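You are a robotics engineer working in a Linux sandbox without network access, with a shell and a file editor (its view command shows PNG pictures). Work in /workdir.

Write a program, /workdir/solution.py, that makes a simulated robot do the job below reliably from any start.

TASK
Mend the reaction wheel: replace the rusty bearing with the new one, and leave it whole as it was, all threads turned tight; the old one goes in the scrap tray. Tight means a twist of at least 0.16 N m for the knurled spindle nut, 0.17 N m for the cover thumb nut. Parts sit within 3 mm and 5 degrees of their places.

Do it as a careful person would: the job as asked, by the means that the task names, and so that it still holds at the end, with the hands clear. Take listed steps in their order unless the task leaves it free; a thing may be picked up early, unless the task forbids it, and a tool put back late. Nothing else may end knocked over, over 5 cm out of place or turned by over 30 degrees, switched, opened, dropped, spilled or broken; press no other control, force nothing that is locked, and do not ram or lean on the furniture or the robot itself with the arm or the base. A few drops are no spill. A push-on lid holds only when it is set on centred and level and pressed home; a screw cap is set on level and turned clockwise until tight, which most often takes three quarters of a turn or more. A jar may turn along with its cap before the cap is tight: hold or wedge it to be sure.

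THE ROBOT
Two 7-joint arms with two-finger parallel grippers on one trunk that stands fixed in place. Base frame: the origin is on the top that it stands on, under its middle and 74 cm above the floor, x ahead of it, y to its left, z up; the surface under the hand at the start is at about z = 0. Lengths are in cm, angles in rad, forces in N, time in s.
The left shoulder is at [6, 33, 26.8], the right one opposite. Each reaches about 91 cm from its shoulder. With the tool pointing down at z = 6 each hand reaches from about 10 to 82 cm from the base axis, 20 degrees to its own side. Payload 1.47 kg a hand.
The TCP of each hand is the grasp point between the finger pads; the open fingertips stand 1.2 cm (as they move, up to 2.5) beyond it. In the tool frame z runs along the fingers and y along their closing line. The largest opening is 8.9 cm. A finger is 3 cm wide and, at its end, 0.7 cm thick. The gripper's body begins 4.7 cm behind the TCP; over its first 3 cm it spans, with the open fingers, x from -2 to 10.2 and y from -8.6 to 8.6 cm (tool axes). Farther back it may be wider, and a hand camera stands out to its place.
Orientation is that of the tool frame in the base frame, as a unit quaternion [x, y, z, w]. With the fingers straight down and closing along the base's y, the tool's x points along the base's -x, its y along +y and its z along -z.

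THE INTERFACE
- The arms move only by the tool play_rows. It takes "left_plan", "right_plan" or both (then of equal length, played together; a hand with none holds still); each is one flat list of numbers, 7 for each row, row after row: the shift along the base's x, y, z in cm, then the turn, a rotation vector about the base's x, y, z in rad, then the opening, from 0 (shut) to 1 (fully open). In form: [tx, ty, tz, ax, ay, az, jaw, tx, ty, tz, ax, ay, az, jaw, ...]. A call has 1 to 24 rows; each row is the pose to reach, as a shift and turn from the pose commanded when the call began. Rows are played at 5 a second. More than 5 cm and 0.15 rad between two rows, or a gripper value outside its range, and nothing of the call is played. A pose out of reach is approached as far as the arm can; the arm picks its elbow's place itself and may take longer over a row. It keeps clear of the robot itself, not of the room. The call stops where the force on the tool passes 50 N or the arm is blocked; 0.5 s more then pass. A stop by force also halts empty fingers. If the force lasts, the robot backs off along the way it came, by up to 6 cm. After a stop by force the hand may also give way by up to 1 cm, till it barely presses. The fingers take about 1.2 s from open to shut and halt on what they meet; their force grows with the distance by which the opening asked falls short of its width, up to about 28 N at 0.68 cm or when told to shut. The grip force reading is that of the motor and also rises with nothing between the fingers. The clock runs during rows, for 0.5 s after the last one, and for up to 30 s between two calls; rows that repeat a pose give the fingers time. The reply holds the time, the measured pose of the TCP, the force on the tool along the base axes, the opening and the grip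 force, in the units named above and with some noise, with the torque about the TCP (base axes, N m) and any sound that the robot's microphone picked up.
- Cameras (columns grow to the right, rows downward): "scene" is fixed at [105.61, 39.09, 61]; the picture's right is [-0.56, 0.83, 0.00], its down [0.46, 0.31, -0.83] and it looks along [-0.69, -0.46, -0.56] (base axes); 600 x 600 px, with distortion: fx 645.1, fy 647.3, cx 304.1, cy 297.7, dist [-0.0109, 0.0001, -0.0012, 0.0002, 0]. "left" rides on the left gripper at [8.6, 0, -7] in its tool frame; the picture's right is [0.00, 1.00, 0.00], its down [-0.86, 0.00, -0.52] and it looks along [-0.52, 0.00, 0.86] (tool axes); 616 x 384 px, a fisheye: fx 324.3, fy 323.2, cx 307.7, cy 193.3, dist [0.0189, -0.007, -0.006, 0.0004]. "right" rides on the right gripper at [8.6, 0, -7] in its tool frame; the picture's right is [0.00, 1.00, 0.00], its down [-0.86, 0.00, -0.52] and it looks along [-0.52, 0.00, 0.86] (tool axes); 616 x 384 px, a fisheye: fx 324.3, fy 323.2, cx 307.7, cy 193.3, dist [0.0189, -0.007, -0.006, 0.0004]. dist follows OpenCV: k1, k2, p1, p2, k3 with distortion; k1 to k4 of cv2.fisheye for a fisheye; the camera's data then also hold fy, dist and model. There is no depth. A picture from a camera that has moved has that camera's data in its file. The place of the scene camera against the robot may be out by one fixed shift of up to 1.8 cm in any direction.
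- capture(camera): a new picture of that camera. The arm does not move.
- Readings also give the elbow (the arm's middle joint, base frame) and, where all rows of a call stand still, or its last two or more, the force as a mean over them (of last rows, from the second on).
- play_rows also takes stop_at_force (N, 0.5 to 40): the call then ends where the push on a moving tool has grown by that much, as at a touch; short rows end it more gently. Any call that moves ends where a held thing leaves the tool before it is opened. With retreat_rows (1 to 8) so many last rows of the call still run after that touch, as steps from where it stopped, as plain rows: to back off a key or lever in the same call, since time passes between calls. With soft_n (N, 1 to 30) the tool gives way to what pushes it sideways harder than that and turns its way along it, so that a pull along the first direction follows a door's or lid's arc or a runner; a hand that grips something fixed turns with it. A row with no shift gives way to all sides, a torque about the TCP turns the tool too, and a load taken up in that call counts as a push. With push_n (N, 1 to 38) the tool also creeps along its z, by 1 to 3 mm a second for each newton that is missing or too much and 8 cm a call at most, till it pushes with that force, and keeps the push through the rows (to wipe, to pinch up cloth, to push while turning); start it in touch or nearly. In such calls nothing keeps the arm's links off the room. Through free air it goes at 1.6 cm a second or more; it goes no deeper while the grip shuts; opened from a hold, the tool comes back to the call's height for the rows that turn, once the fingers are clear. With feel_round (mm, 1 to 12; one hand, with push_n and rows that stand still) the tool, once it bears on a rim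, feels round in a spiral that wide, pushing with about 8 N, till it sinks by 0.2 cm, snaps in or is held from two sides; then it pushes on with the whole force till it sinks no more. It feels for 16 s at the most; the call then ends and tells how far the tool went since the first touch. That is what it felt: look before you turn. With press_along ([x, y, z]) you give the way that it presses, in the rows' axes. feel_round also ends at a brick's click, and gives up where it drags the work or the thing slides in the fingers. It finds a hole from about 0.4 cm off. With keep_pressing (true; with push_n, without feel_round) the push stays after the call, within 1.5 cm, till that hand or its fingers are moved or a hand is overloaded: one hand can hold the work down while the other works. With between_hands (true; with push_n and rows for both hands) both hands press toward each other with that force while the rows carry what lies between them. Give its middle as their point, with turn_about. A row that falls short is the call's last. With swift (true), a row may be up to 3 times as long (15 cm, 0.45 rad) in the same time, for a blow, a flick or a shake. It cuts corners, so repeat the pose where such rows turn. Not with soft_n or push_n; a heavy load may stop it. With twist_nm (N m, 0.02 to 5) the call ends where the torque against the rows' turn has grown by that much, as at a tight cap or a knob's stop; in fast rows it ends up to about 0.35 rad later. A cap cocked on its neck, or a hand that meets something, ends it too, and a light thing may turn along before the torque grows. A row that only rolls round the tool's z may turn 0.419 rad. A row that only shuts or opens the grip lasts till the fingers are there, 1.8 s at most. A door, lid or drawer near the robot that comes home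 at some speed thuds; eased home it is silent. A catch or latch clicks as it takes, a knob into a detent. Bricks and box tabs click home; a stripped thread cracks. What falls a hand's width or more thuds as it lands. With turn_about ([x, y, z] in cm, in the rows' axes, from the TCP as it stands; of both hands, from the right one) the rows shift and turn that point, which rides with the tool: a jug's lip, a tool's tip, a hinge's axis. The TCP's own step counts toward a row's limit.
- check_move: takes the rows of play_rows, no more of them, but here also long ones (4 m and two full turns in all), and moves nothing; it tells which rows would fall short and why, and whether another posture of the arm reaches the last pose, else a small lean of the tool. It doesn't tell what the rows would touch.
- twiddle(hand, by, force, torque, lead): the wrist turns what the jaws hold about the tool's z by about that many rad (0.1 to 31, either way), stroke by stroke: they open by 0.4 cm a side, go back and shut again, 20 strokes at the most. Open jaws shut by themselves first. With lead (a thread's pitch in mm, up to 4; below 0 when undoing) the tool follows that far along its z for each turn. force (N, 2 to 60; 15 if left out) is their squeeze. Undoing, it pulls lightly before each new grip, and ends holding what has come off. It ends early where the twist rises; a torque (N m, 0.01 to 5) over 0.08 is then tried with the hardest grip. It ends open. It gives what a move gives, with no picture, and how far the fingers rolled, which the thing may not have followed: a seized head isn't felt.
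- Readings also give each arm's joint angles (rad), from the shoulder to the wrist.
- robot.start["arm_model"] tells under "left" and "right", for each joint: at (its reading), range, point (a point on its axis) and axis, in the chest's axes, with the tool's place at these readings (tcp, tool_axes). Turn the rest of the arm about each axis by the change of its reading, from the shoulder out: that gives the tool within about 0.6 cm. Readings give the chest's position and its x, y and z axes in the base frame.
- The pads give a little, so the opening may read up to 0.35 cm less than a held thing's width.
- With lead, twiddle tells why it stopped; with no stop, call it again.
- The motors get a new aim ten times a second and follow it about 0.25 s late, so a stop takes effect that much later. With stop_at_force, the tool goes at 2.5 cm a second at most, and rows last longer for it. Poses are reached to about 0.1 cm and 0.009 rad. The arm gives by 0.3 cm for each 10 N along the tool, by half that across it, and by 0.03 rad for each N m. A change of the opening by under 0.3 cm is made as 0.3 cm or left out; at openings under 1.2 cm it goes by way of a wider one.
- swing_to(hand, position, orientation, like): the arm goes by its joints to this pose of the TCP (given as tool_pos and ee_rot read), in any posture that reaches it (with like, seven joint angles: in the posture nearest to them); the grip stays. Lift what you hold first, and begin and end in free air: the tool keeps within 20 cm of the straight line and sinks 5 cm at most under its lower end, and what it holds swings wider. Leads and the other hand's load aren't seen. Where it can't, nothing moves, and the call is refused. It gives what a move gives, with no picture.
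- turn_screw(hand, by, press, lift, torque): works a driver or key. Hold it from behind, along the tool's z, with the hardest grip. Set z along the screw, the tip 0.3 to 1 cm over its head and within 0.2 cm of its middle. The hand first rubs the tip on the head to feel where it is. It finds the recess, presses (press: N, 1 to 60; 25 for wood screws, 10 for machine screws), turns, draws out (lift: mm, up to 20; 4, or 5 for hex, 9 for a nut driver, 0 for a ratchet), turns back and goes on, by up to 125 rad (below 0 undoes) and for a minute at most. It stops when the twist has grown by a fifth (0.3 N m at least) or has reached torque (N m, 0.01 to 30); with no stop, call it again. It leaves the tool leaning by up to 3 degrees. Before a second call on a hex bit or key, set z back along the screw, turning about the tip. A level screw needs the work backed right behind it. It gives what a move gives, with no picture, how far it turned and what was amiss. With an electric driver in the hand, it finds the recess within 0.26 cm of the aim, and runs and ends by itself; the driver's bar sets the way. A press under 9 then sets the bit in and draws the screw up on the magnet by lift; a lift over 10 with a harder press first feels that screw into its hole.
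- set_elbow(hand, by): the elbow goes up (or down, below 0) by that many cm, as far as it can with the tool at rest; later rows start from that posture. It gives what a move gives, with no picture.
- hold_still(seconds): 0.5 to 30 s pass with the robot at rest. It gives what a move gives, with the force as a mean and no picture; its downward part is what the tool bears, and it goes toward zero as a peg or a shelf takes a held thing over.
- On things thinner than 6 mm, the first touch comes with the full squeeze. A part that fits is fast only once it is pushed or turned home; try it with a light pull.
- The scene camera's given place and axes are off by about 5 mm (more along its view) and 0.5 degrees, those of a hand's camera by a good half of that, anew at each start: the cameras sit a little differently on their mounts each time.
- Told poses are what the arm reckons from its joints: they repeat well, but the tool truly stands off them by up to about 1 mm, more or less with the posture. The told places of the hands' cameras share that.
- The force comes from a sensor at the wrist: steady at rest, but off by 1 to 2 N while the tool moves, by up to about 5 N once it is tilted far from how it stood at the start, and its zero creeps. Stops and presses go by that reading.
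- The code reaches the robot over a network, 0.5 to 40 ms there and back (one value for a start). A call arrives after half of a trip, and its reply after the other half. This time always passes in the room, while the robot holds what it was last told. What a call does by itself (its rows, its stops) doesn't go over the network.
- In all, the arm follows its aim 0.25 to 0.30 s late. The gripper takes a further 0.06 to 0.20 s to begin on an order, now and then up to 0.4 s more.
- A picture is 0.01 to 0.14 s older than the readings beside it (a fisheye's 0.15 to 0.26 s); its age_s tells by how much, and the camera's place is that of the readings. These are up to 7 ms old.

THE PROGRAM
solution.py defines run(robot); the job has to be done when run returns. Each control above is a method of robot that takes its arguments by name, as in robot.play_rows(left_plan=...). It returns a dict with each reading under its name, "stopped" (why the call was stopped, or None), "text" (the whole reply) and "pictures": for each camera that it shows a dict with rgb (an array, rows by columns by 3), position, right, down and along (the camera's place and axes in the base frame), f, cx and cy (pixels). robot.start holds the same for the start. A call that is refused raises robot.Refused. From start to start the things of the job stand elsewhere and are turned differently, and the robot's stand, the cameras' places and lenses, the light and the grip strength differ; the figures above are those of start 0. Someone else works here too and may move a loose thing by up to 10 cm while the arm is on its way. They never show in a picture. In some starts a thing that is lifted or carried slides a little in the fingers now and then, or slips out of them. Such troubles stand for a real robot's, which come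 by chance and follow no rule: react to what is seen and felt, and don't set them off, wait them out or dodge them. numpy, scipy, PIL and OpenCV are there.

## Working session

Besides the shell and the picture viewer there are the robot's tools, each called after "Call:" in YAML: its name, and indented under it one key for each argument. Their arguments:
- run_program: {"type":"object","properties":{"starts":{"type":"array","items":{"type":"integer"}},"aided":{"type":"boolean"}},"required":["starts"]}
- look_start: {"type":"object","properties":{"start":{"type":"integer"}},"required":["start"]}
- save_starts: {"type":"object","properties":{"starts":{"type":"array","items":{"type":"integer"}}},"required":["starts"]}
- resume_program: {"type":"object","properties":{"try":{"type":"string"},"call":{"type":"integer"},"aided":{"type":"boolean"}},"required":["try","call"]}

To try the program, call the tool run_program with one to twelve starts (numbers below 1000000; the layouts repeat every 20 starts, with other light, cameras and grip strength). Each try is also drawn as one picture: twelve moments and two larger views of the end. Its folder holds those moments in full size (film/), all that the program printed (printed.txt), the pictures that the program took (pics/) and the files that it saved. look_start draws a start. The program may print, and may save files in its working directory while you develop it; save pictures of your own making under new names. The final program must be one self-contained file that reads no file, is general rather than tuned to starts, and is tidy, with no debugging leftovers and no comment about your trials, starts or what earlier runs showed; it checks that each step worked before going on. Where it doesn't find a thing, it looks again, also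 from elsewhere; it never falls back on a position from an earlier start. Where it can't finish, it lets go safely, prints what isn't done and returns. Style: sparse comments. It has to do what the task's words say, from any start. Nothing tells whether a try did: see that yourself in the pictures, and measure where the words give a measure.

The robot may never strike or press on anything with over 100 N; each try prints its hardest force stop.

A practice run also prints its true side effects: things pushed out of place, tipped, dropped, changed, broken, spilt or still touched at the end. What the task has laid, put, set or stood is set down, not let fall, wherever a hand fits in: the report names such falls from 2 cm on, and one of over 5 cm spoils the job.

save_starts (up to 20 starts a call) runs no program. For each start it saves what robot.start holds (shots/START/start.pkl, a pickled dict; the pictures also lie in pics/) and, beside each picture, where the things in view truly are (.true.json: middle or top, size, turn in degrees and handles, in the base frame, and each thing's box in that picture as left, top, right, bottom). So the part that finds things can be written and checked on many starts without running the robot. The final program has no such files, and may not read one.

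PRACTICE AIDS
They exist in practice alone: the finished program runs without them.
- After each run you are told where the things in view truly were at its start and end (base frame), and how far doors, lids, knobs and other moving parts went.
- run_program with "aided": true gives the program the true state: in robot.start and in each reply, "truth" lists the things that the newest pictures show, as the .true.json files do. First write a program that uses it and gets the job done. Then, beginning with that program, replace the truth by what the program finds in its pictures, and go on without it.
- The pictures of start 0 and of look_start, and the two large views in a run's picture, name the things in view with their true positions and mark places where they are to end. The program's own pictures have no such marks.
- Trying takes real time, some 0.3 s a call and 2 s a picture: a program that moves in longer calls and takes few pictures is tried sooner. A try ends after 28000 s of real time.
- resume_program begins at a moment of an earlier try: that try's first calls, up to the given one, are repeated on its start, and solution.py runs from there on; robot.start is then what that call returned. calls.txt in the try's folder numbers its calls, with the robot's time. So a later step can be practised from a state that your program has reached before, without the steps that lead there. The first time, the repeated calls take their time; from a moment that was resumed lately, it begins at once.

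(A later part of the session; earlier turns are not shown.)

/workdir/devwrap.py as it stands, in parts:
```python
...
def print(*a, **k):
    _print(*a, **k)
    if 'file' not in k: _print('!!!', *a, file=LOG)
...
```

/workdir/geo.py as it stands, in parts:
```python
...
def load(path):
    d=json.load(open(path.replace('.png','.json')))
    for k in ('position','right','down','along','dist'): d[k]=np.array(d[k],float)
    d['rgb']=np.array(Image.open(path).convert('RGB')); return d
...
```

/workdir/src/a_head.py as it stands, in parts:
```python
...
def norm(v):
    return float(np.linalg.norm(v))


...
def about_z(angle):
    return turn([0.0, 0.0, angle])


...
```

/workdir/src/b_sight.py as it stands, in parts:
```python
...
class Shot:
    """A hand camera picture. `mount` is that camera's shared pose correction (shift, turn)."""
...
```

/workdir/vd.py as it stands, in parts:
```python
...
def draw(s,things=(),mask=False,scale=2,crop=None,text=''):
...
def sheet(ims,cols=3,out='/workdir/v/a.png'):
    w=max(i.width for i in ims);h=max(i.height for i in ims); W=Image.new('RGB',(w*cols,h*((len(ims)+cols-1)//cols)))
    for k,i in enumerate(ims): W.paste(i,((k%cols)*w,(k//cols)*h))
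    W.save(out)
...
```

Call:
run_program:
  starts: [12,1,0]
  aided: true

```text
start 12: the program ran to its end; ended at 1054 s after 587 calls; force stops 0; side effects: none; picture: runs/018_start12/film.png
truly, at the start (base frame, cm): new bearing middle [61.8, 9.1, 0.7], turned 6.0 degrees; domed wheel cover middle [45.5, 3.7, 6.9], turned -180.0 degrees; cover thumb nut middle [52.3, 3.7, 6.6], turned -180.0 degrees; cover thumb nut middle [38.7, 3.7, 6.6], turned -180.0 degrees; scrap top [18.4, -8.5, 0.4], turned -159.0 degrees; leaflet middle [55.3, -16.4, 13.3], turned 178.0 degrees; scrap tray middle [18.4, -8.5, 1.3], turned -159.0 degrees
truly, at the end (base frame, cm): domed wheel cover middle [45.6, 3.7, 6.9], turned -180.0 degrees; cover thumb nut middle [52.3, 3.7, 6.6], turned 9.0 degrees; cover thumb nut middle [38.7, 3.7, 6.6], turned 17.0 degrees; rusty bearing middle [18.3, -8.5, 1.1], turned 144.0 degrees; scrap top [18.4, -8.6, 0.4], turned -159.0 degrees; wiring chart middle [45.5, -53.6, 13.3], turned 0.0 degrees
the new bearing shifted in the fingers; trying again
the new bearing shifted in the fingers; trying again
The wheel is mended and the rusty bearing lies in the tray.

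start 1: the program ran to its end; ended at 944 s after 526 calls; force stops 0; side effects: none; picture: runs/018_start1/film.png
truly, at the start (base frame, cm): new bearing middle [54.2, 34.7, 0.7], turned 31.0 degrees; domed wheel cover middle [29.6, 20.6, 6.9], turned -135.0 degrees; cover thumb nut middle [34.4, 25.5, 6.6], turned -135.0 degrees; cover thumb nut middle [24.7, 15.8, 6.6], turned -135.0 degrees; scrap top [14.6, -3.8, 0.4], turned -162.0 degrees; leaflet middle [52.5, 10.0, 13.3], turned -127.0 degrees; scrap tray middle [14.6, -3.8, 1.3], turned -162.0 degrees
truly, at the end (base frame, cm): domed wheel cover middle [29.5, 20.6, 6.9], turned -135.0 degrees; cover thumb nut middle [34.4, 25.5, 6.6], turned 50.0 degrees; cover thumb nut middle [24.7, 15.8, 6.6], turned 42.0 degrees; rusty bearing middle [14.5, -3.7, 1.1], turned -167.0 degrees; scrap top [14.6, -3.8, 0.4], turned -162.0 degrees
The wheel is mended and the rusty bearing lies in the tray.

start 0: the program ran to its end; ended at 912 s after 513 calls; force stops 0; side effects: none; picture: runs/018_start0/film.png
truly, at the start (base frame, cm): new bearing middle [66.8, 2.5, 0.7], turned -43.0 degrees; domed wheel cover middle [55.5, 3.7, 6.9], turned -180.0 degrees; cover thumb nut middle [62.3, 3.7, 6.6], turned -180.0 degrees; cover thumb nut middle [48.7, 3.7, 6.6], turned -180.0 degrees; scrap top [29.2, -13.7, 0.4], turned -144.0 degrees; scrap tray middle [29.2, -13.7, 1.3], turned -144.0 degrees; leaflet middle [65.1, -21.0, 13.3], turned -167.0 degrees
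truly, at the end (base frame, cm): domed wheel cover middle [55.5, 3.7, 6.9], turned -179.0 degrees; cover thumb nut middle [62.3, 3.7, 6.6], turned 9.0 degrees; cover thumb nut middle [48.7, 3.7, 6.6], turned 12.0 degrees; rusty bearing middle [29.0, -13.6, 1.1], turned 147.0 degrees; scrap top [29.2, -13.7, 0.4], turned -144.0 degrees; wiring chart middle [55.5, -53.6, 13.3], turned 0.0 degrees
The wheel is mended and the rusty bearing lies in the tray.
```

```bash
cd /workdir; grep -E "^   |===|!!!|END|check |REFUSED" runs/018_start12/log.txt | cut -c1-190
```

```text
   calibrated left [0.399 -0.167 -0.277 -0.003 -0.002 -0.002] wheel [45.47 3.65 0.00] 0.2 err [-0.03 -0.05 0.00] yaw -180.0 tilt 0
   survey tray [18.27 -8.75  0.  ] new [61.87  8.95  0.  ] leaflet (array([55.26, -6.  ,  0.  ]), np.float64(-1.5907963267948966)) merits [np.float64(12.56), np.float64(12.14)]
=== STEP put_aside thumb nut call 54 real 80 cpu 11
   held thumb nut offset [0.02 0.00 2.95] err [0.12 0.00 -0.01] yaw -77.0 tilt 0
   check_load True shot 16 [0.02 0.00 2.95] lean 0.000 err [0.12 0.00 -0.01] yaw -77.0 tilt 0
   sight thumb nut shot 17 span 2.0 at [45.39 20.10 0.00] yaw -0.0 sup 0.69 n 56 err [-0.01 -0.10 0.00] yaw -77.0 tilt 0
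=== STEP put_aside thumb nut call 95 real 234 cpu 11
   held thumb nut offset [0.05 0.00 2.95] err [0.15 -0.10 -0.04] yaw -79.0 tilt 0
   check_load True shot 18 [0.05 0.00 2.95] lean 0.000 err [0.15 -0.10 -0.04] yaw -79.0 tilt 0
   sight thumb nut shot 19 span 2.0 at [35.84 19.65 0.00] yaw -0.0 sup 0.68 n 56 err [0.04 -0.05 0.00] yaw -79.0 tilt 0
=== STEP put_aside cover call 137 real 378 cpu 12
   held cover offset [-0.01 0.00 2.98] err [0.01 0.05 -0.03] yaw 172.0 tilt 0
   check_load True shot 20 [-0.01 0.00 2.98] lean 0.000 err [0.01 0.05 -0.03] yaw 172.0 tilt 0
   sight cover shot 21 span 2.0 at [59.52 25.58 0.01] yaw 171.4 sup 0.70 n 232 err [0.02 -0.02 0.01] yaw 172.0 tilt 0
=== STEP put_aside spindle nut call 158 real 409 cpu 13
   held spindle nut offset [-0.01 0.00 2.65] err [0.10 -0.12 -0.06] yaw -113.0 tilt 0
   check_load True shot 22 [-0.01 0.00 2.65] lean 0.000 err [0.10 -0.12 -0.06] yaw -113.0 tilt 0
   sight spindle nut shot 23 span 2.0 at [26.91 8.61 -0.00] yaw 0.0 sup 0.60 n 62 err [0.01 -0.09 -0.00] yaw -113.0 tilt 0
=== STEP put_aside flywheel call 200 real 517 cpu 13
   held flywheel offset [-0.04 0.00 4.24] err [0.03 0.05 0.09] yaw -149.0 tilt 0
   check_load True shot 24 [-0.04 0.00 4.24] lean 0.000 err [0.03 0.05 0.09] yaw -149.0 tilt 0
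   sight flywheel shot 25 span 2.0 at [40.47 29.60 0.01] yaw -0.0 sup 0.61 n 147 err [0.07 -0.10 0.01] yaw -149.0 tilt 0
=== STEP scrap rusty bearing call 221 real 544 cpu 14
   held rusty bearing offset [-0.03 0.00 2.51] err [0.06 -0.05 0.05] yaw 143.0 tilt 0
   sight rusty bearing shot 27 span 6 at [18.26 -8.66 0.40] yaw 0.0 sup 0.68 n 136 err [-0.04 -0.16 -0.00] yaw 144.0 tilt 0
=== STEP put_on new bearing call 245 real 579 cpu 16
   sight new bearing shot 28 span 1.5 at [61.81 9.02 0.00] yaw -0.0 sup 0.68 n 136 err [0.01 -0.08 0.00] yaw 6.0 tilt 0
   held new bearing offset [-0.05 0.00 2.59] err [-0.03 0.03 -0.05] yaw -8.0 tilt 0
   check_load False shot 29 [-0.05 0.00 2.59] lean 0.000 err [-0.03 0.03 -0.05] yaw -8.0 tilt 0
   held new bearing offset [-0.05 0.00 2.59] err [-0.03 0.04 -0.02] yaw -46.0 tilt 0
   check_load True shot 30 [-0.05 0.00 2.59] lean 0.000 err [-0.03 0.04 -0.02] yaw -46.0 tilt 0
   sight new bearing shot 31 span 2.0 at [20.95 -23.03 0.00] yaw -0.0 sup 0.42 n 136 err [-0.05 -0.13 0.00] yaw -46.0 tilt 0
!!! the new bearing shifted in the fingers; trying again
   sight new bearing shot 32 span 1.5 at [20.96 -23.04 0.00] yaw -0.0 sup 0.51 n 136 err [-0.04 -0.14 0.00] yaw -46.0 tilt 0
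   held new bearing offset [-0.05 0.00 2.65] err [0.11 -0.07 -0.02] yaw -8.0 tilt 0
   check_load False shot 33 [-0.05 0.00 2.65] lean 0.000 err [0.11 -0.07 -0.02] yaw -8.0 tilt 0
   held new bearing offset [-0.05 0.00 2.65] err [-0.03 -0.06 -0.06] yaw -46.0 tilt 0
   check_load True shot 34 [-0.05 0.00 2.65] lean 0.000 err [-0.03 -0.06 -0.06] yaw -46.0 tilt 0
   sight new bearing shot 35 span 2.0 at [20.93 -22.91 0.01] yaw -0.0 sup 0.46 n 136 err [-0.07 -0.11 0.01] yaw -46.0 tilt 0
!!! the new bearing shifted in the fingers; trying again
   sight new bearing shot 36 span 1.5 at [20.97 -22.98 0.00] yaw -0.0 sup 0.45 n 136 err [-0.03 -0.18 0.00] yaw -46.0 tilt 0
   held new bearing offset [-0.00 0.00 2.62] err [0.08 -0.07 0.03] yaw -8.0 tilt 0
   check_load True shot 37 [-0.00 0.00 2.62] lean 0.000 err [0.08 -0.07 0.03] yaw -8.0 tilt 0
   seat ok new bearing err [-0.03 -0.15 0.00] yaw -10.0 tilt 0
=== STEP put_on flywheel call 335 real 716 cpu 20
   sight flywheel shot 39 span 1.5 at [40.47 29.59 0.01] yaw -0.0 sup 0.63 n 147 err [0.07 -0.11 0.01] yaw -149.0 tilt 0
   held flywheel offset [0.02 0.00 4.23] err [0.01 -0.02 0.05] yaw -180.0 tilt 0
   check_load True shot 40 [0.02 0.00 4.23] lean 0.000 err [0.01 -0.02 0.05] yaw -180.0 tilt 0
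   seat ok flywheel err [0.07 -0.05 0.05] yaw -180.0 tilt 0
=== STEP put_on spindle nut call 361 real 738 cpu 20
   sight spindle nut shot 42 span 1.5 at [26.85 8.60 0.00] yaw 0.0 sup 0.73 n 62 err [-0.05 -0.10 0.00] yaw -113.0 tilt 0
   held spindle nut offset [-0.06 0.00 2.69] err [-0.00 -0.01 0.03] yaw 36.0 tilt 0
   check_load True shot 43 [-0.06 0.00 2.69] lean 0.000 err [-0.00 -0.01 0.03] yaw 36.0 tilt 0
   seat ok spindle nut err [-0.03 -0.05 -0.05] yaw 39.0 tilt 0
=== STEP put_on cover call 419 real 816 cpu 21
   sight cover shot 45 span 1.5 at [59.52 25.58 0.01] yaw 171.4 sup 0.67 n 232 err [0.02 -0.02 0.01] yaw 172.0 tilt 0
   held cover offset [-0.16 0.00 3.02] err [-0.08 -0.02 0.06] yaw -180.0 tilt 0
   check_load True shot 46 [-0.16 0.00 3.02] lean 0.000 err [-0.08 -0.02 0.06] yaw -180.0 tilt 0
   seat ok cover err [-0.13 -0.05 0.00] yaw -180.0 tilt 0
=== STEP put_on thumb nut call 445 real 838 cpu 21
   sight thumb nut shot 48 span 1.5 at [35.84 19.64 0.00] yaw -0.0 sup 0.68 n 56 err [0.04 -0.06 0.00] yaw -79.0 tilt 0
   held thumb nut offset [0.04 0.00 2.98] err [0.02 -0.06 0.01] yaw 36.0 tilt 0
   check_load True shot 49 [0.04 0.00 2.98] lean 0.000 err [0.02 -0.06 0.01] yaw 36.0 tilt 0
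   seat ok thumb nut err [-0.03 -0.07 0.00] yaw 17.0 tilt 0
=== STEP put_on thumb nut call 528 real 1009 cpu 22
   sight thumb nut shot 51 span 1.5 at [45.37 20.11 0.00] yaw 0.0 sup 0.73 n 56 err [-0.03 -0.09 0.00] yaw -77.0 tilt 0
   held thumb nut offset [-0.03 0.00 2.91] err [0.07 -0.09 0.00] yaw 37.0 tilt 1
   check_load True shot 52 [-0.03 0.00 2.91] lean 0.000 err [0.07 -0.09 0.00] yaw 37.0 tilt 1
   seat ok thumb nut err [-0.03 -0.03 0.00] yaw 9.0 tilt 0
!!! The wheel is mended and the rusty bearing lies in the tray.
END calls 587 real 1098 cpu 22
```

View /workdir/runs/018_start12/film.png

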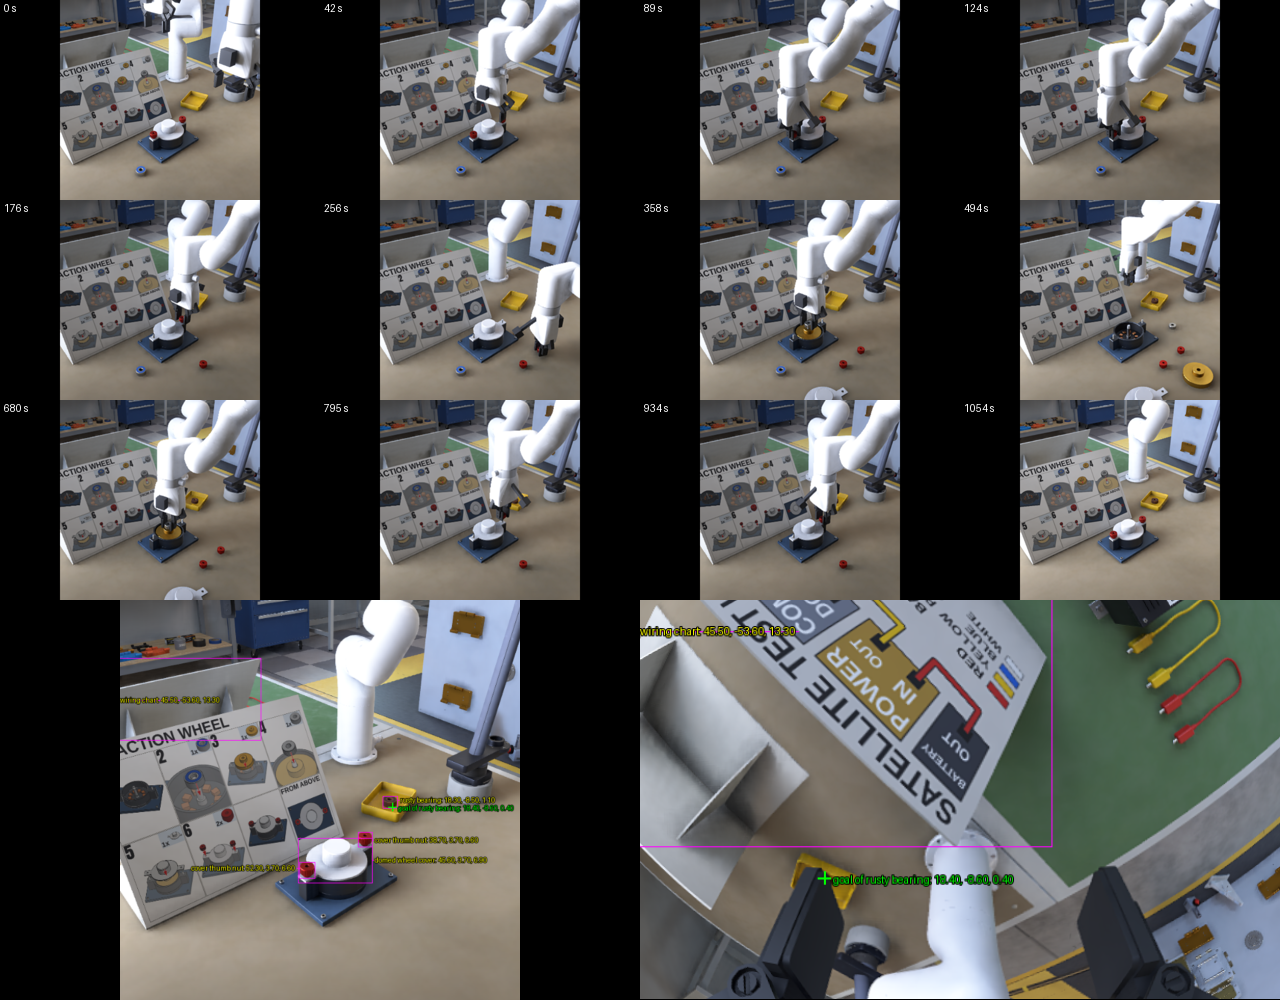

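```bash
cd /workdir; awk '/STEP put_on flywheel/{f=1} /STEP put_on cover/{f=0} f' runs/018_start12/log.txt | cut -c1-200; grep -E "BAD|NONE|False|!!!|check |REFUSED|END|calibrated" runs/018_start[01]/log.txt | cut -c1-220
```

```text
=== STEP put_on flywheel call 335 real 716 cpu 20
338 578 l travel<pick_up<put_on 11  [40.42 29.87 11.19] h-0.10 l0.015 F[0.2 0.3 -0.4] T[-0.04 -0.02 0.00] w4.40 j0.21 e56   
339 580 l set_opening<open_hand<pick_up< 1  [40.42 29.86 11.20] h-0.10 l0.013 F[0.0 0.3 -0.3] T[-0.04 0.00 -0.01] w6.99 j0.21 e56   
340 581 l pick_up<put_on hold  [40.42 29.86 11.20] h-0.10 l0.013 F[0.0 0.3 -0.2] T[-0.07 0.00 0.00] w6.99 j0.21 e56   
   sight flywheel shot 39 span 1.5 at [40.47 29.59 0.01] yaw -0.0 sup 0.63 n 147 err [0.07 -0.11 0.01] yaw -149.0 tilt 0
342 582 l set_opening<open_hand<pick_up< 1  [40.42 29.86 11.19] h-0.10 l0.013 F[0.0 0.3 -0.2] T[-0.08 0.00 0.00] w5.81 j0.21 e56   
343 583 l settle<come_down<pick_up<put_o 4  [40.45 29.85 5.86] h-0.10 l0.013 F[-0.1 0.4 -0.2] T[-0.07 -0.03 -0.02] w5.81 j0.10 e56   
344 584 l settle<come_down<pick_up<put_o 2  [40.44 29.55 5.83] h-0.10 l0.008 F[0.0 0.1 -0.5] T[-0.02 0.00 -0.01] w5.81 j0.11 e56   
345 585 l settle<come_down<pick_up<put_o 2  [40.46 29.56 5.84] h-0.10 l0.006 F[0.2 0.4 -0.4] T[-0.06 0.02 0.00] w5.81 j0.09 e56   
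346 587 l feel_to<come_down<pick_up<put_ 4 stop_=7 [40.44 29.63 4.24] h-0.10 l0.006 F[0.1 0.4 -0.4] T[-0.06 -0.01 -0.01] w5.81 j0.01 e56   
347 588 l close_on<pick_up<put_on 2  [40.45 29.64 4.23] h-0.10 l0.004 F[0.1 0.6 0.3] T[0.05 -0.07 0.10] w3.56 j0.01 e56   
348 589 l lift<pick_up<put_on 3  [40.40 29.69 9.24] h-0.10 l0.006 F[-0.2 -0.2 -5.4] T[0.01 -0.02 -0.01] w3.56 j0.18 e56   
351 593 l travel<slide_on<put_on 14  [45.40 3.69 13.46] h-0.64 l0.006 F[0.0 -0.1 -5.2] T[-0.04 0.00 -0.02] w3.56 j-0.10 e54   
352 594 l check_load<confirm_load<slide_ hold  [45.41 3.71 13.48] h-0.64 l0.006 F[0.0 0.3 -5.1] T[-0.04 -0.01 -0.01] w3.56 j-0.10 e54   
   held flywheel offset [0.02 0.00 4.23] err [0.01 -0.02 0.05] yaw -180.0 tilt 0
   check_load True shot 40 [0.02 0.00 4.23] lean 0.000 err [0.01 -0.02 0.05] yaw -180.0 tilt 0
354 595 l slide_on<put_on 1  [45.42 3.69 12.70] h-0.64 l0.006 F[-0.1 0.3 -4.9] T[-0.04 -0.03 -0.01] w3.56 j-0.11 e54   
355 596 l settle<slide_on<put_on 2  [45.46 3.65 11.90] h-0.64 l0.006 F[0.1 0.3 -5.1] T[-0.04 -0.01 -0.01] w3.56 j-0.12 e54   
356 601 l feel_to<slide_on<put_on 24 stop_=4 [45.40 3.69 7.34] h-0.64 l0.006 F[-0.3 0.7 -3.1] T[-0.01 0.01 0.01] w3.56 j-0.16 e53   
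357 602 l feel_to<slide_on<put_on 2 stop_=4 [45.39 3.71 7.34] h-0.64 l0.006 F[0.4 0.4 -4.9] T[-0.03 -0.01 0.00] w3.56 j-0.16 e53 STOP stopped in row 2 (left hand): the force on the tool changed   
358 603 l set_opening<let_go<slide_on<pu 1  [45.39 3.70 7.35] h-0.64 l0.006 F[0.0 0.2 -1.3] T[-0.03 -0.01 -0.01] w4.72 j-0.16 e53   
359 605 l let_go<slide_on<put_on 7  [45.45 3.71 14.35] h-0.64 l0.006 F[-0.0 0.2 -0.2] T[-0.01 0.00 -0.02] w4.72 j-0.09 e54   
360 606 l check_seat<put_on hold  [45.45 3.72 14.34] h-0.64 l0.006 F[0.1 0.1 -0.3] T[0.00 0.00 -0.02] w4.72 j-0.09 e54   
   seat ok flywheel err [0.07 -0.05 0.05] yaw -180.0 tilt 0
=== STEP put_on spindle nut call 361 real 738 cpu 20
364 609 l travel<pick_up<put_on 10  [26.89 8.66 9.64] h-0.86 l0.004 F[0.4 0.1 -0.5] T[-0.05 0.03 -0.01] w4.72 j0.12 e56   
365 611 l set_opening<open_hand<pick_up< 1  [26.89 8.66 9.63] h-0.86 l0.004 F[0.3 0.3 -0.2] T[-0.05 0.03 -0.01] w7.05 j0.11 e56   
366 612 l pick_up<put_on hold  [26.88 8.66 9.64] h-0.86 l0.004 F[0.3 0.3 -0.2] T[-0.04 0.04 -0.01] w7.05 j0.11 e56   
   sight spindle nut shot 42 span 1.5 at [26.85 8.60 0.00] yaw 0.0 sup 0.73 n 62 err [-0.05 -0.10 0.00] yaw -113.0 tilt 0
368 613 l set_opening<open_hand<pick_up< 1  [26.88 8.66 9.63] h-0.86 l0.004 F[0.3 0.3 -0.2] T[-0.06 0.05 -0.01] w4.91 j0.11 e56   
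369 614 l settle<come_down<pick_up<put_o 4  [26.80 8.69 4.40] h-0.86 l0.004 F[0.0 0.6 -0.2] T[-0.08 -0.02 -0.02] w4.91 j0.05 e56   
370 615 l settle<come_down<pick_up<put_o 2  [26.89 8.60 4.41] h-0.86 l0.006 F[0.1 0.4 -0.2] T[-0.07 0.01 -0.02] w4.91 j0.06 e56   
371 617 l feel_to<come_down<pick_up<put_ 4 stop_=7 [26.92 8.59 2.68] h-0.86 l0.006 F[-0.1 0.3 -0.3] T[-0.05 -0.02 -0.01] w4.91 j0.02 e56   
372 618 l close_on<pick_up<put_on 2  [26.92 8.60 2.69] h-0.86 l0.006 F[-0.1 0.3 -0.0] T[-0.05 -0.02 -0.01] w2.81 j0.02 e56   
373 619 l lift<pick_up<put_on 3  [26.90 8.62 7.62] h-0.86 l0.004 F[0.1 0.3 -0.7] T[-0.04 0.00 -0.02] w2.81 j0.10 e56   
376 622 l travel<over_thread<start_threa 12  [45.48 3.63 13.00] h-0.63 l0.006 F[0.3 0.3 -0.6] T[-0.06 0.01 -0.02] w2.81 j-0.08 e54   
379 627 l start_thread<screw_on<put_on 21  [45.49 3.64 13.02] h1.74 l0.002 F[0.2 0.3 -0.7] T[-0.05 0.00 -0.02] w2.81 j2.20 e54   
380 628 l check_load<confirm_load<start_ hold  [45.49 3.64 13.02] h1.74 l0.003 F[0.2 0.3 -0.7] T[-0.05 0.01 -0.01] w2.81 j2.20 e54   
   held spindle nut offset [-0.06 0.00 2.69] err [-0.00 -0.01 0.03] yaw 36.0 tilt 0
   check_load True shot 43 [-0.06 0.00 2.69] lean 0.000 err [-0.00 -0.01 0.03] yaw 36.0 tilt 0
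382 630 l settle<start_thread<screw_on<p 3  [45.45 3.68 10.35] h1.74 l0.002 F[0.1 0.3 -0.7] T[-0.05 0.01 0.00] w2.81 j2.16 e53   
383 631 l feel_to<start_thread<screw_on< 8 stop_=3 [45.53 3.75 9.85] h1.74 l0.002 F[0.4 0.6 0.0] T[-0.04 -0.02 0.00] w2.81 j2.15 e53 STOP stopped in row 6 (left hand): the force on the tool changed   
384 635 l start_thread<screw_on<put_on 17 push_=4 twist=0.12 [45.50 3.67 9.77] h-2.86 l0.002 F[0.4 2.1 2.7] T[-0.06 0.01 0.01] w2.81 j-2.22 e53   
385 637 l held_down<start_thread<screw_o 5  [45.50 3.67 9.77] h-2.85 l0.002 F[3.0 -0.1 -3.4] T[-0.08 -0.06 -0.04] w2.81 j-2.22 e53   
386 641 l roll_back<screw_on<put_on 16  [45.47 3.67 9.55] h1.74 l0.002 F[0.2 0.2 -0.2] T[0.00 0.04 -0.01] w3.67 j2.21 e53   
387 643 l regrip<screw_on<put_on 2  [45.53 3.66 9.58] h1.74 l0.003 F[1.6 0.2 -0.3] T[-0.01 0.00 0.01] w2.81 j2.21 e53   
388 646 l screw_on<put_on 12 twist=0.1 [45.58 3.70 9.49] h-2.85 l0.000 F[2.6 2.6 -0.4] T[0.02 0.00 0.01] w2.81 j-2.22 e53   
389 650 l roll_back<screw_on<put_on 16  [45.45 3.63 9.42] h1.75 l0.004 F[0.1 0.3 -0.1] T[-0.02 0.01 -0.02] w3.67 j2.20 e53   
390 652 l regrip<screw_on<put_on 2  [45.53 3.65 9.54] h1.75 l0.003 F[1.8 0.4 -0.2] T[-0.05 -0.03 -0.01] w2.75 j2.21 e53   
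391 654 l screw_on<put_on 12 twist=0.1 [45.55 3.67 9.45] h-2.86 l0.003 F[1.6 3.1 2.0] T[0.10 -0.08 0.01] w2.75 j-2.21 e53   
392 658 l roll_back<screw_on<put_on 16  [45.39 3.63 9.34] h1.75 l0.002 F[0.1 0.2 -0.3] T[-0.01 0.01 -0.02] w3.67 j2.21 e53   
393 660 l regrip<screw_on<put_on 2  [45.53 3.65 9.36] h1.75 l0.004 F[2.0 0.0 -0.4] T[0.02 -0.01 -0.01] w2.67 j2.21 e53   
394 663 l screw_on<put_on 12 twist=0.1 [45.56 3.72 9.27] h-2.85 l0.004 F[2.8 2.3 -0.3] T[0.01 0.03 0.02] w2.67 j-2.19 e53   
395 667 l roll_back<screw_on<put_on 16  [45.43 3.69 9.24] h1.75 l0.002 F[0.3 0.0 -0.2] T[0.00 0.05 -0.01] w3.65 j2.20 e53   
396 668 l regrip<screw_on<put_on 2  [45.52 3.68 9.27] h1.75 l0.004 F[1.9 -0.0 -0.4] T[-0.01 -0.04 0.01] w2.75 j2.20 e53   
397 672 l screw_on<put_on 12 twist=0.1 [45.53 3.68 9.19] h-2.86 l0.004 F[3.2 2.2 -0.3] T[0.03 0.02 0.01] w2.75 j-2.20 e53   
398 676 l roll_back<screw_on<put_on 16  [45.44 3.61 9.14] h1.74 l0.006 F[0.1 0.1 -0.3] T[0.00 -0.01 0.00] w3.65 j2.20 e53   
399 677 l regrip<screw_on<put_on 2  [45.51 3.62 9.17] h1.75 l0.008 F[1.8 -0.1 -0.4] T[-0.01 -0.02 -0.01] w2.81 j2.20 e53   
400 680 l screw_on<put_on 12 twist=0.1 [45.58 3.70 9.05] h-2.86 l0.002 F[4.4 1.0 -0.3] T[0.04 0.04 0.02] w2.81 j-2.20 e53   
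401 684 l roll_back<screw_on<put_on 16  [45.45 3.65 9.05] h1.75 l0.006 F[0.1 -0.1 -0.4] T[-0.01 0.00 0.00] w3.67 j2.21 e53   
402 686 l regrip<screw_on<put_on 2  [45.54 3.67 9.07] h1.75 l0.008 F[1.5 0.0 -0.4] T[-0.01 -0.03 -0.01] w2.81 j2.21 e53   
403 689 l screw_on<put_on 12 twist=0.1 [45.55 3.69 8.98] h-2.85 l0.002 F[2.5 2.9 1.1] T[0.04 0.02 0.01] w2.81 j-2.20 e53   
404 693 l roll_back<screw_on<put_on 16  [45.51 3.62 8.93] h1.75 l0.002 F[0.1 -0.1 -0.3] T[0.01 -0.01 0.00] w3.67 j2.21 e53   
405 694 l regrip<screw_on<put_on 2  [45.53 3.63 8.94] h1.75 l0.002 F[0.5 -0.1 -0.4] T[0.04 -0.02 -0.01] w2.75 j2.21 e53   
406 697 l screw_on<put_on 12 twist=0.1 [45.55 3.69 8.84] h-2.86 l0.004 F[2.7 2.4 -0.2] T[0.05 0.00 0.02] w2.73 j-2.20 e53   
407 701 l roll_back<screw_on<put_on 16  [45.44 3.69 8.79] h1.75 l0.002 F[0.2 -0.2 -0.1] T[0.05 -0.01 0.00] w3.65 j2.21 e53   
408 703 l regrip<screw_on<put_on 2  [45.51 3.71 8.79] h1.75 l0.004 F[1.7 -0.1 -0.3] T[0.02 -0.03 0.00] w2.73 j2.21 e53   
409 704 l screw_on<put_on 12 twist=0.1 [45.52 3.73 8.77] h1.05 l0.003 F[2.0 0.6 -0.3] T[0.07 -0.03 -0.05] w2.73 j1.53 e53 STOP stopped in row 4 (left hand): the torque grew by the amount   
410 706 l roll_back<tighten<screw_on<put 7  [45.51 3.60 8.99] h0.05 l0.002 F[-0.1 -0.4 -0.3] T[0.05 0.00 0.00] w3.65 j0.59 e53   
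411 708 l regrip<tighten<screw_on<put_on 2  [45.53 3.67 8.99] h0.05 l0.003 F[-0.1 1.4 0.2] T[0.05 0.01 0.02] w2.73 j0.59 e53   
412 710 l tighten<screw_on<put_on 23 twist=0.27 [45.52 3.68 8.99] h-0.12 l0.003 F[0.9 1.5 -0.2] T[0.02 0.03 -0.11] w2.73 j0.43 e53 STOP stopped in row 6 (left hand): the torque grew by the amount   
413 712 l roll_back<tighten<screw_on<put 5  [45.52 3.64 8.98] h0.05 l0.002 F[0.2 -0.2 -0.1] T[0.03 0.03 0.00] w3.65 j0.59 e53   
414 714 l regrip<tighten<screw_on<put_on 2  [45.52 3.68 8.98] h0.05 l0.002 F[0.0 0.7 0.1] T[0.11 0.02 -0.01] w2.75 j0.59 e53   
415 716 l tighten<screw_on<put_on 23 twist=0.27 [45.52 3.68 8.98] h-0.09 l0.000 F[0.2 -0.2 -0.2] T[0.06 0.00 -0.15] w2.73 j0.46 e53 STOP stopped in row 5 (left hand): the torque grew by the amount   
416 717 l set_opening<let_go<screw_on<pu 1  [45.52 3.68 8.98] h-0.08 l0.000 F[0.2 -0.3 -0.3] T[0.04 0.00 0.00] w3.92 j0.47 e53   
417 719 l let_go<screw_on<put_on 7  [45.48 3.71 15.99] h-0.08 l0.000 F[0.2 -0.1 -0.2] T[0.03 0.02 0.00] w3.92 j0.52 e55   
418 720 l check_seat<put_on hold  [45.48 3.71 15.98] h-0.08 l0.000 F[0.2 -0.2 -0.2] T[0.04 0.03 -0.01] w3.92 j0.52 e55   
   seat ok spindle nut err [-0.03 -0.05 -0.05] yaw 39.0 tilt 0
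runs/018_start0/log.txt:   calibrated left [-0.160 -0.120 0.168 -0.002 -0.002 -0.002] wheel [55.57 3.82 0.00] -179.8 err [0.07 0.12 0.00] yaw -180.0 tilt 0
runs/018_start0/log.txt:!!! The wheel is mended and the rusty bearing lies in the tray.
runs/018_start0/log.txt:END calls 513 real 986 cpu 19
runs/018_start1/log.txt:   calibrated left [0.213 -0.042 0.372 -0.000 -0.002 -0.002] wheel [29.54 20.69 0.00] 44.8 err [-0.06 0.09 0.00] yaw -135.0 tilt 0
runs/018_start1/log.txt:   sight new bearing shot 28 span 1.5 NONE err [-0.16 -0.31 0.00] yaw 31.0 tilt 0 BAD
runs/018_start1/log.txt:   sight new bearing shot 28 span 13 NONE err [-0.16 -0.31 0.00] yaw 31.0 tilt 0 BAD
runs/018_start1/log.txt:!!! The wheel is mended and the rusty bearing lies in the tray.
runs/018_start1/log.txt:END calls 526 real 1017 cpu 20
```

```bash
cd /workdir; cat runs/018_start12/texts.txt | grep -vE "^(left_|right_|chest|time_s)" | cut -c1-420 | head -70
```

```text
== 1 ('play_rows', (), '')
left joints allow a turn about the tool's z of: [1.396, -5.934]
right joints allow a turn about the tool's z of: [5.76, -0.698]
== 3 ('hold_still', (), '')
== 63 ('play_rows', ('stop_at_force',), '')
left joints allow a turn about the tool's z of: [1.222, -5.585]
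== 91 ('play_rows', ('stop_at_force',), 'stopped in row 6 (left ha')
left joints allow a turn about the tool's z of: [3.84, -3.84]
stopped in row 6 (left hand): the force on the tool changed by as much as was asked; the commanded pose now lies on the row's line, as far along as the tool got
== 154 ('play_rows', ('stop_at_force',), 'stopped in row 7 (left ha')
left joints allow a turn about the tool's z of: [3.665, -3.665]
stopped in row 7 (left hand): the force on the tool changed by as much as was asked; the commanded pose now lies on the row's line, as far along as the tool got
== 329 ('play_rows', ('stop_at_force',), 'stopped in row 20 (left h')
left joints allow a turn about the tool's z of: [3.142, -3.665]
stopped in row 20 (left hand): the force on the tool changed by as much as was asked; the commanded pose now lies on the row's line, as far along as the tool got
== 330 ('play_rows', ('feel_round', 'push_n'), '')
left joints allow a turn about the tool's z of: [3.665, -3.665]
the left tool went since the first touch: [0.06, 0.04, -0.04]
== 331 ('play_rows', ('stop_at_force',), 'stopped in row 3 (left ha')
left joints allow a turn about the tool's z of: [3.142, -3.665]
stopped in row 3 (left hand): the force on the tool changed by as much as was asked; the commanded pose now lies on the row's line, as far along as the tool got
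== 357 ('play_rows', ('stop_at_force',), 'stopped in row 2 (left ha')
left joints allow a turn about the tool's z of: [3.142, -3.665]
stopped in row 2 (left hand): the force on the tool changed by as much as was asked; the commanded pose now lies on the row's line, as far along as the tool got
== 384 ('play_rows', ('push_n', 'twist_nm'), '')
left joints allow a turn about the tool's z of: [0.873, -5.934]
== 388 ('play_rows', ('twist_nm',), '')
left joints allow a turn about the tool's z of: [0.873, -5.934]
== 409 ('play_rows', ('twist_nm',), 'stopped in row 4 (left ha')
left joints allow a turn about the tool's z of: [4.887, -2.094]
stopped in row 4 (left hand): the torque grew by the amount asked; the commanded pose is now the measured one
== 412 ('play_rows', ('twist_nm',), 'stopped in row 6 (left ha')
left joints allow a turn about the tool's z of: [3.665, -3.142]
stopped in row 6 (left hand): the torque grew by the amount asked; the commanded pose is now the measured one
== 415 ('play_rows', ('twist_nm',), 'stopped in row 5 (left ha')
left joints allow a turn about the tool's z of: [3.665, -3.142]
stopped in row 5 (left hand): the torque grew by the amount asked; the commanded pose is now the measured one
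== 441 ('play_rows', ('stop_at_force',), 'stopped in row 12 (left h')
left joints allow a turn about the tool's z of: [3.84, -3.142]
stopped in row 12 (left hand): the force on the tool changed by as much as was asked; the commanded pose now lies on the row's line, as far along as the tool got
== 469 ('play_rows', ('stop_at_force',), 'stopped in row 9 (left ha')
left joints allow a turn about the tool's z of: [5.411, -0.698]
stopped in row 9 (left hand): the force on the tool changed by as much as was asked; the commanded pose now lies on the row's line, as far along as the tool got
== 480 ('play_rows', ('feel_round', 'push_n'), 'stopped in row 2 (left ha')
left joints allow a turn about the tool's z of: [5.411, -0.698]
the left tool went since the first touch: [-0.01, 0.02, -0.04]
stopped in row 2 (left hand): it sank and bears again, or is held from two sides; the commanded pose is now the measured one
== 490 ('play_rows', ('push_n', 'twist_nm'), 'stopped in row 3 (left ha')
left joints allow a turn about the tool's z of: [5.411, -0.698]
stopped in row 3 (left hand): the torque grew by the amount asked; the commanded pose is now the measured one
== 521 ('play_rows', ('twist_nm',), 'stopped in row 12 (left h')
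left joints allow a turn about the tool's z of: [3.316, -2.793]
stopped in row 12 (left hand): the torque grew by the amount asked; the commanded pose is now the measured one
== 524 ('play_rows', ('twist_nm',), 'stopped in row 3 (left ha')
left joints allow a turn about the tool's z of: [4.363, -2.443]
stopped in row 3 (left hand): the torque grew by the amount asked; the commanded pose is now the measured one
```

```bash
cd /workdir; sed -n '/^46[6-9] /,/^49[4] /p;/^51[8-9] /,/^527 /p' runs/018_start12/log.txt | cut -c1-180 | head -50; sed -n '/^32[6-9] /,/^333 /p' runs/018_start12/log.txt | cut -c1-180; grep -c feel_ runs/018_start*/log.txt;  grep -c "feel_=4" runs/018_start*/log.txt
```

```text
466 773 l settle<start_thread<screw_on<p 3  [38.64 3.60 10.17] h1.58 l0.006 F[0.1 -0.1 -0.2] T[0.01 0.00 -0.01] w2.35 j2.27 e55   
467 774 l settle<start_thread<screw_on<p 2  [38.62 3.59 10.17] h1.59 l0.004 F[-0.1 0.0 -0.3] T[0.00 -0.02 -0.01] w2.35 j2.29 e55   
468 775 l settle<start_thread<screw_on<p 2  [38.63 3.59 10.17] h1.59 l0.004 F[0.0 -0.2 -0.2] T[0.04 -0.02 -0.01] w2.35 j2.29 e55   
469 777 l feel_to<start_thread<screw_on< 11 stop_=3 [38.72 3.64 9.16] h1.59 l0.004 F[0.5 0.1 -0.1] T[0.03 0.02 0.00] w2.35 j2.27 e55 STOP stopped in row 9 (left hand): the force on
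470 781 l start_thread<screw_on<put_on 17 push_=4 twist=0.12 [38.77 3.67 9.06] h-3.02 l0.006 F[0.2 4.2 4.8] T[0.01 -0.07 0.00] w2.35 j-2.27 e55   
471 783 l held_down<start_thread<screw_o 5  [38.78 3.68 9.06] h-3.02 l0.000 F[3.0 1.4 -1.8] T[0.12 -0.05 -0.04] w2.35 j-2.29 e55   
472 784 l start_thread<screw_on<put_on 2  [38.77 3.69 9.07] h-3.02 l0.002 F[12.9 -7.5 -25.9] T[-0.06 -0.23 -0.03] w2.35 j-2.29 e55   
473 789 l start_thread<screw_on<put_on 24  [38.73 3.69 9.14] h0.05 l0.002 F[12.3 -6.5 -24.0] T[-0.13 -0.17 -0.04] w2.35 j0.77 e55   
474 792 l start_thread<screw_on<put_on 12  [38.64 3.61 10.28] h1.58 l0.008 F[0.2 -0.1 0.0] T[0.01 0.01 -0.02] w2.35 j2.30 e55   
475 793 l settle<start_thread<screw_on<p 2  [38.53 3.47 10.04] h1.59 l0.007 F[0.2 -0.1 -0.3] T[0.02 0.02 -0.01] w2.35 j2.31 e55   
476 794 l settle<start_thread<screw_on<p 2  [38.77 3.58 10.15] h1.59 l0.006 F[0.2 0.0 -0.3] T[0.00 0.02 -0.01] w2.35 j2.32 e55   
477 795 l settle<start_thread<screw_on<p 2  [38.63 3.58 10.13] h1.58 l0.003 F[0.2 -0.2 -0.2] T[0.02 0.02 -0.02] w2.35 j2.30 e55   
478 796 l settle<start_thread<screw_on<p 2  [38.62 3.58 10.25] h1.59 l0.003 F[0.1 -0.1 -0.1] T[0.01 0.00 -0.02] w2.35 j2.31 e55   
479 798 l feel_to<start_thread<screw_on< 11 stop_=3 [38.67 3.63 9.68] h1.59 l0.003 F[0.6 0.6 -0.6] T[0.04 0.00 -0.01] w2.35 j2.30 e55 STOP stopped in row 7 (left hand): the force o
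480 805 l feel_for_hole<start_thread<scr 2 push_=6 feel_=4 [38.71 3.66 9.14] h1.58 l0.014 F[0.9 0.9 5.2] T[0.02 0.04 -0.02] w2.35 j2.29 e55 STOP stopped in row 2 (left hand): it sa
481 810 l start_thread<screw_on<put_on 17 push_=4 twist=0.12 [38.76 3.71 9.04] h-3.02 l0.006 F[1.2 2.7 3.2] T[0.02 0.02 0.02] w2.35 j-2.25 e55   
482 811 l held_down<start_thread<screw_o 5  [38.76 3.71 9.05] h-3.02 l0.006 F[3.0 1.3 -1.1] T[0.02 -0.02 -0.03] w2.35 j-2.25 e55   
483 812 l start_thread<screw_on<put_on 2  [38.75 3.71 9.07] h-3.02 l0.004 F[13.1 -7.3 -25.5] T[-0.08 -0.21 -0.03] w2.35 j-2.25 e55   
484 818 l start_thread<screw_on<put_on 24  [38.70 3.69 9.14] h0.04 l0.008 F[11.4 -8.1 -23.2] T[-0.09 -0.17 -0.04] w2.32 j0.79 e55   
485 821 l start_thread<screw_on<put_on 12  [38.72 3.63 10.24] h1.58 l0.004 F[0.3 -0.2 0.0] T[0.02 0.01 0.00] w2.32 j2.33 e55   
486 822 l settle<start_thread<screw_on<p 2  [38.64 3.52 10.01] h1.59 l0.006 F[0.4 0.0 -0.1] T[0.01 0.04 -0.01] w2.32 j2.33 e55   
487 823 l settle<start_thread<screw_on<p 2  [38.65 3.56 10.11] h1.59 l0.004 F[0.4 0.2 0.2] T[-0.03 0.02 -0.01] w2.32 j2.33 e55   
488 824 l feel_to<start_thread<screw_on< 11 stop_=3 [38.69 3.61 9.67] h1.59 l0.003 F[0.3 0.8 -0.3] T[0.00 0.00 -0.02] w2.32 j2.33 e55 STOP stopped in row 6 (left hand): the force o
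489 842 l feel_for_hole<start_thread<scr 2 push_=6 feel_=4 [38.75 3.65 9.10] h1.57 l0.009 F[0.9 0.1 5.9] T[0.00 0.03 -0.03] w2.32 j2.31 e55   {'the left tool went since the first t
490 843 l start_thread<screw_on<put_on 17 push_=4 twist=0.12 [38.75 3.66 9.10] h1.54 l0.008 F[0.8 -0.2 0.6] T[0.03 -0.02 0.00] w2.32 j2.28 e55 STOP stopped in row 3 (left hand): th
491 845 l held_down<start_thread<screw_o 5  [38.76 3.66 9.11] h1.54 l0.003 F[2.6 -2.0 -6.3] T[0.00 -0.21 -0.01] w2.32 j2.28 e55   
492 847 l roll_back<screw_on<put_on 5  [38.62 3.61 9.01] h1.58 l0.004 F[0.3 -0.1 0.2] T[0.02 0.05 -0.02] w3.21 j2.32 e55   
493 848 l regrip<screw_on<put_on 2  [38.75 3.64 9.04] h1.58 l0.004 F[2.3 -0.2 0.1] T[0.04 -0.05 -0.04] w2.32 j2.32 e55   
494 852 l screw_on<put_on 12 twist=0.1 [38.81 3.71 8.99] h-3.02 l0.006 F[5.3 1.4 0.2] T[0.06 0.03 0.00] w2.32 j-2.22 e55   
518 919 l screw_on<put_on 12 twist=0.1 [38.71 3.67 8.56] h0.58 l0.003 F[1.5 0.2 0.6] T[0.10 0.05 -0.06] w2.35 j1.34 e55 STOP stopped in row 5 (left hand): the torque grew by the am
519 921 l roll_back<tighten<screw_on<put 6  [38.68 3.59 8.58] h-0.11 l0.004 F[0.2 -0.1 0.5] T[0.01 0.05 -0.01] w3.24 j0.66 e55   
520 923 l regrip<tighten<screw_on<put_on 2  [38.68 3.71 8.59] h-0.10 l0.002 F[0.4 1.8 0.9] T[0.01 0.03 0.01] w2.32 j0.66 e55   
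521 928 l tighten<screw_on<put_on 23 twist=0.27 [38.68 3.73 8.58] h-0.52 l0.002 F[2.0 1.4 0.4] T[0.04 0.02 -0.06] w2.32 j0.25 e55 STOP stopped in row 12 (left hand): the torque gre
522 930 l roll_back<tighten<screw_on<put 6  [38.72 3.58 8.56] h-0.11 l0.002 F[0.3 -0.1 0.6] T[0.02 0.04 -0.02] w3.24 j0.66 e55   
523 932 l regrip<tighten<screw_on<put_on 2  [38.70 3.70 8.54] h-0.11 l0.004 F[0.8 1.5 1.0] T[0.07 0.06 0.05] w2.35 j0.67 e55   
524 933 l tighten<screw_on<put_on 23 twist=0.27 [38.67 3.70 8.52] h-0.14 l0.006 F[0.8 1.1 0.5] T[0.00 -0.02 -0.09] w2.35 j0.64 e55 STOP stopped in row 3 (left hand): the torque gre
525 934 l set_opening<let_go<screw_on<pu 1  [38.67 3.69 8.51] h-0.13 l0.006 F[0.1 -0.2 0.6] T[0.03 0.02 -0.01] w3.56 j0.63 e55   
526 936 l let_go<screw_on<put_on 7  [38.68 3.67 15.55] h-0.13 l0.004 F[0.2 0.1 0.5] T[0.02 0.05 -0.01] w3.56 j0.59 e56   
527 937 l check_seat<put_on hold  [38.67 3.67 15.53] h-0.13 l0.004 F[0.2 -0.0 0.3] T[0.00 0.02 -0.01] w3.56 j0.59 e56   
326 545 l settle<slide_on<put_on 2  [45.54 3.58 10.31] h-0.64 l0.004 F[0.2 0.0 -0.9] T[0.00 0.03 -0.01] w3.21 j-0.13 e53   
327 546 l settle<slide_on<put_on 2  [45.45 3.64 10.39] h-0.64 l0.007 F[0.1 0.1 -0.8] T[-0.02 0.02 -0.01] w3.21 j-0.12 e53   
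328 547 l settle<slide_on<put_on 2  [45.43 3.66 10.24] h-0.64 l0.006 F[0.0 0.3 -0.9] T[-0.04 0.00 -0.02] w3.21 j-0.12 e53   
329 552 l feel_to<slide_on<put_on 24 stop_=4 [45.57 3.62 6.67] h-0.64 l0.007 F[3.4 -2.2 -1.6] T[-0.02 -0.05 -0.01] w3.21 j-0.16 e52 STOP stopped in row 20 (left hand): the force on
330 570 l feel_for_hole<slide_on<put_on 2 push_=7 feel_=4 [45.64 3.65 5.55] h-0.64 l0.010 F[0.5 -0.3 5.7] T[-0.07 -0.02 -0.02] w3.21 j-0.18 e52   {'the left tool went since the fir
331 571 l feel_to<slide_on<put_on 3 stop_=4 [45.61 3.64 5.54] h-0.64 l0.006 F[1.7 -2.4 -0.4] T[-0.07 -0.03 -0.01] w3.21 j-0.17 e52 STOP stopped in row 3 (left hand): the force on t
332 572 l set_opening<let_go<slide_on<pu 1  [45.62 3.91 5.51] h-0.64 l0.015 F[0.1 0.2 -0.5] T[-0.04 0.00 -0.02] w4.40 j-0.15 e52   
333 574 l let_go<slide_on<put_on 7  [45.60 3.87 12.54] h-0.64 l0.015 F[-0.1 0.3 -0.2] T[-0.02 -0.03 -0.02] w4.40 j-0.08 e54   
runs/018_start0/log.txt:42
runs/018_start1/log.txt:42
runs/018_start12/log.txt:52
runs/018_start0/log.txt:1
runs/018_start1/log.txt:2
runs/018_start12/log.txt:3
```

```bash
cd /workdir; cat >> vd.py <<'EOF'
def load_run(d):
    M=pickle.load(open(f'/workdir/runs/{d}/shots.pkl','rb')); out=[]
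    files={int(f.split('/')[-1].split('_')[0]):f for f in glob.glob(f'/workdir/runs/{d}/pics/*t.png')}
    eyes={k:np.array(json.load(open(f.replace('.png','.json')))['position']) for k,f in files.items()}; used=set([0])
    for m in M:
        k=min((k for k in files if k not in used and norm(eyes[k]-m['eye'])<1e-6),default=None)
        if k is None: out.append(None); continue
        used.add(k); f=files[k]
        p=json.load(open(f.replace('.png','.json'))); p['rgb']=np.array(Image.open(f).convert('RGB'))
        s=Shot(p,m['place'],m['axes'],m['width'],M[-1]['mount'] if m['hand']==M[-1]['hand'] else m['mount']); s.path=f; s.meta=m; out.append(s)
    return out
KIND={c.name:c for c in (ThumbNut,SpindleNut,Cover,Flywheel,NewBearing,OldBearing)}
TNAME = {'thumb nut': 'thumb nut', 'spindle nut': 'spindle nut', 'cover': 'wheel cover', 'flywheel': 'flywheel', 'new bearing': 'new bearing', 'rusty bearing': 'rusty'}
def true_parts(s):
    for t in s.meta['truth'] or []:
        for k,n in TNAME.items():
            if n in t['name'] and 'centre' in t: yield KIND[k],np.array([*t['centre'][:2],t['foot_top_z'][0]]),about_z(math.radians(t['yaw'])),t
EOF
python3 - <<'EOF'
from vd import *
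ims=[]
S=load_run('018_start12'); print(len(S),sum(s is None for s in S))
for k in (16,20,22,24,26,29,30,37,40,43,46,49):
    s=S[k]; n,off,ax=s.meta['load']; 
    ims.append(draw(s,[(KIND[n].shape,s.tool_place+s.tool_axes@off,s.tool_axes@ax)],scale=2,crop=320,text=str(k)))
sheet(ims,4)
EOF
```

```text
54 0
```

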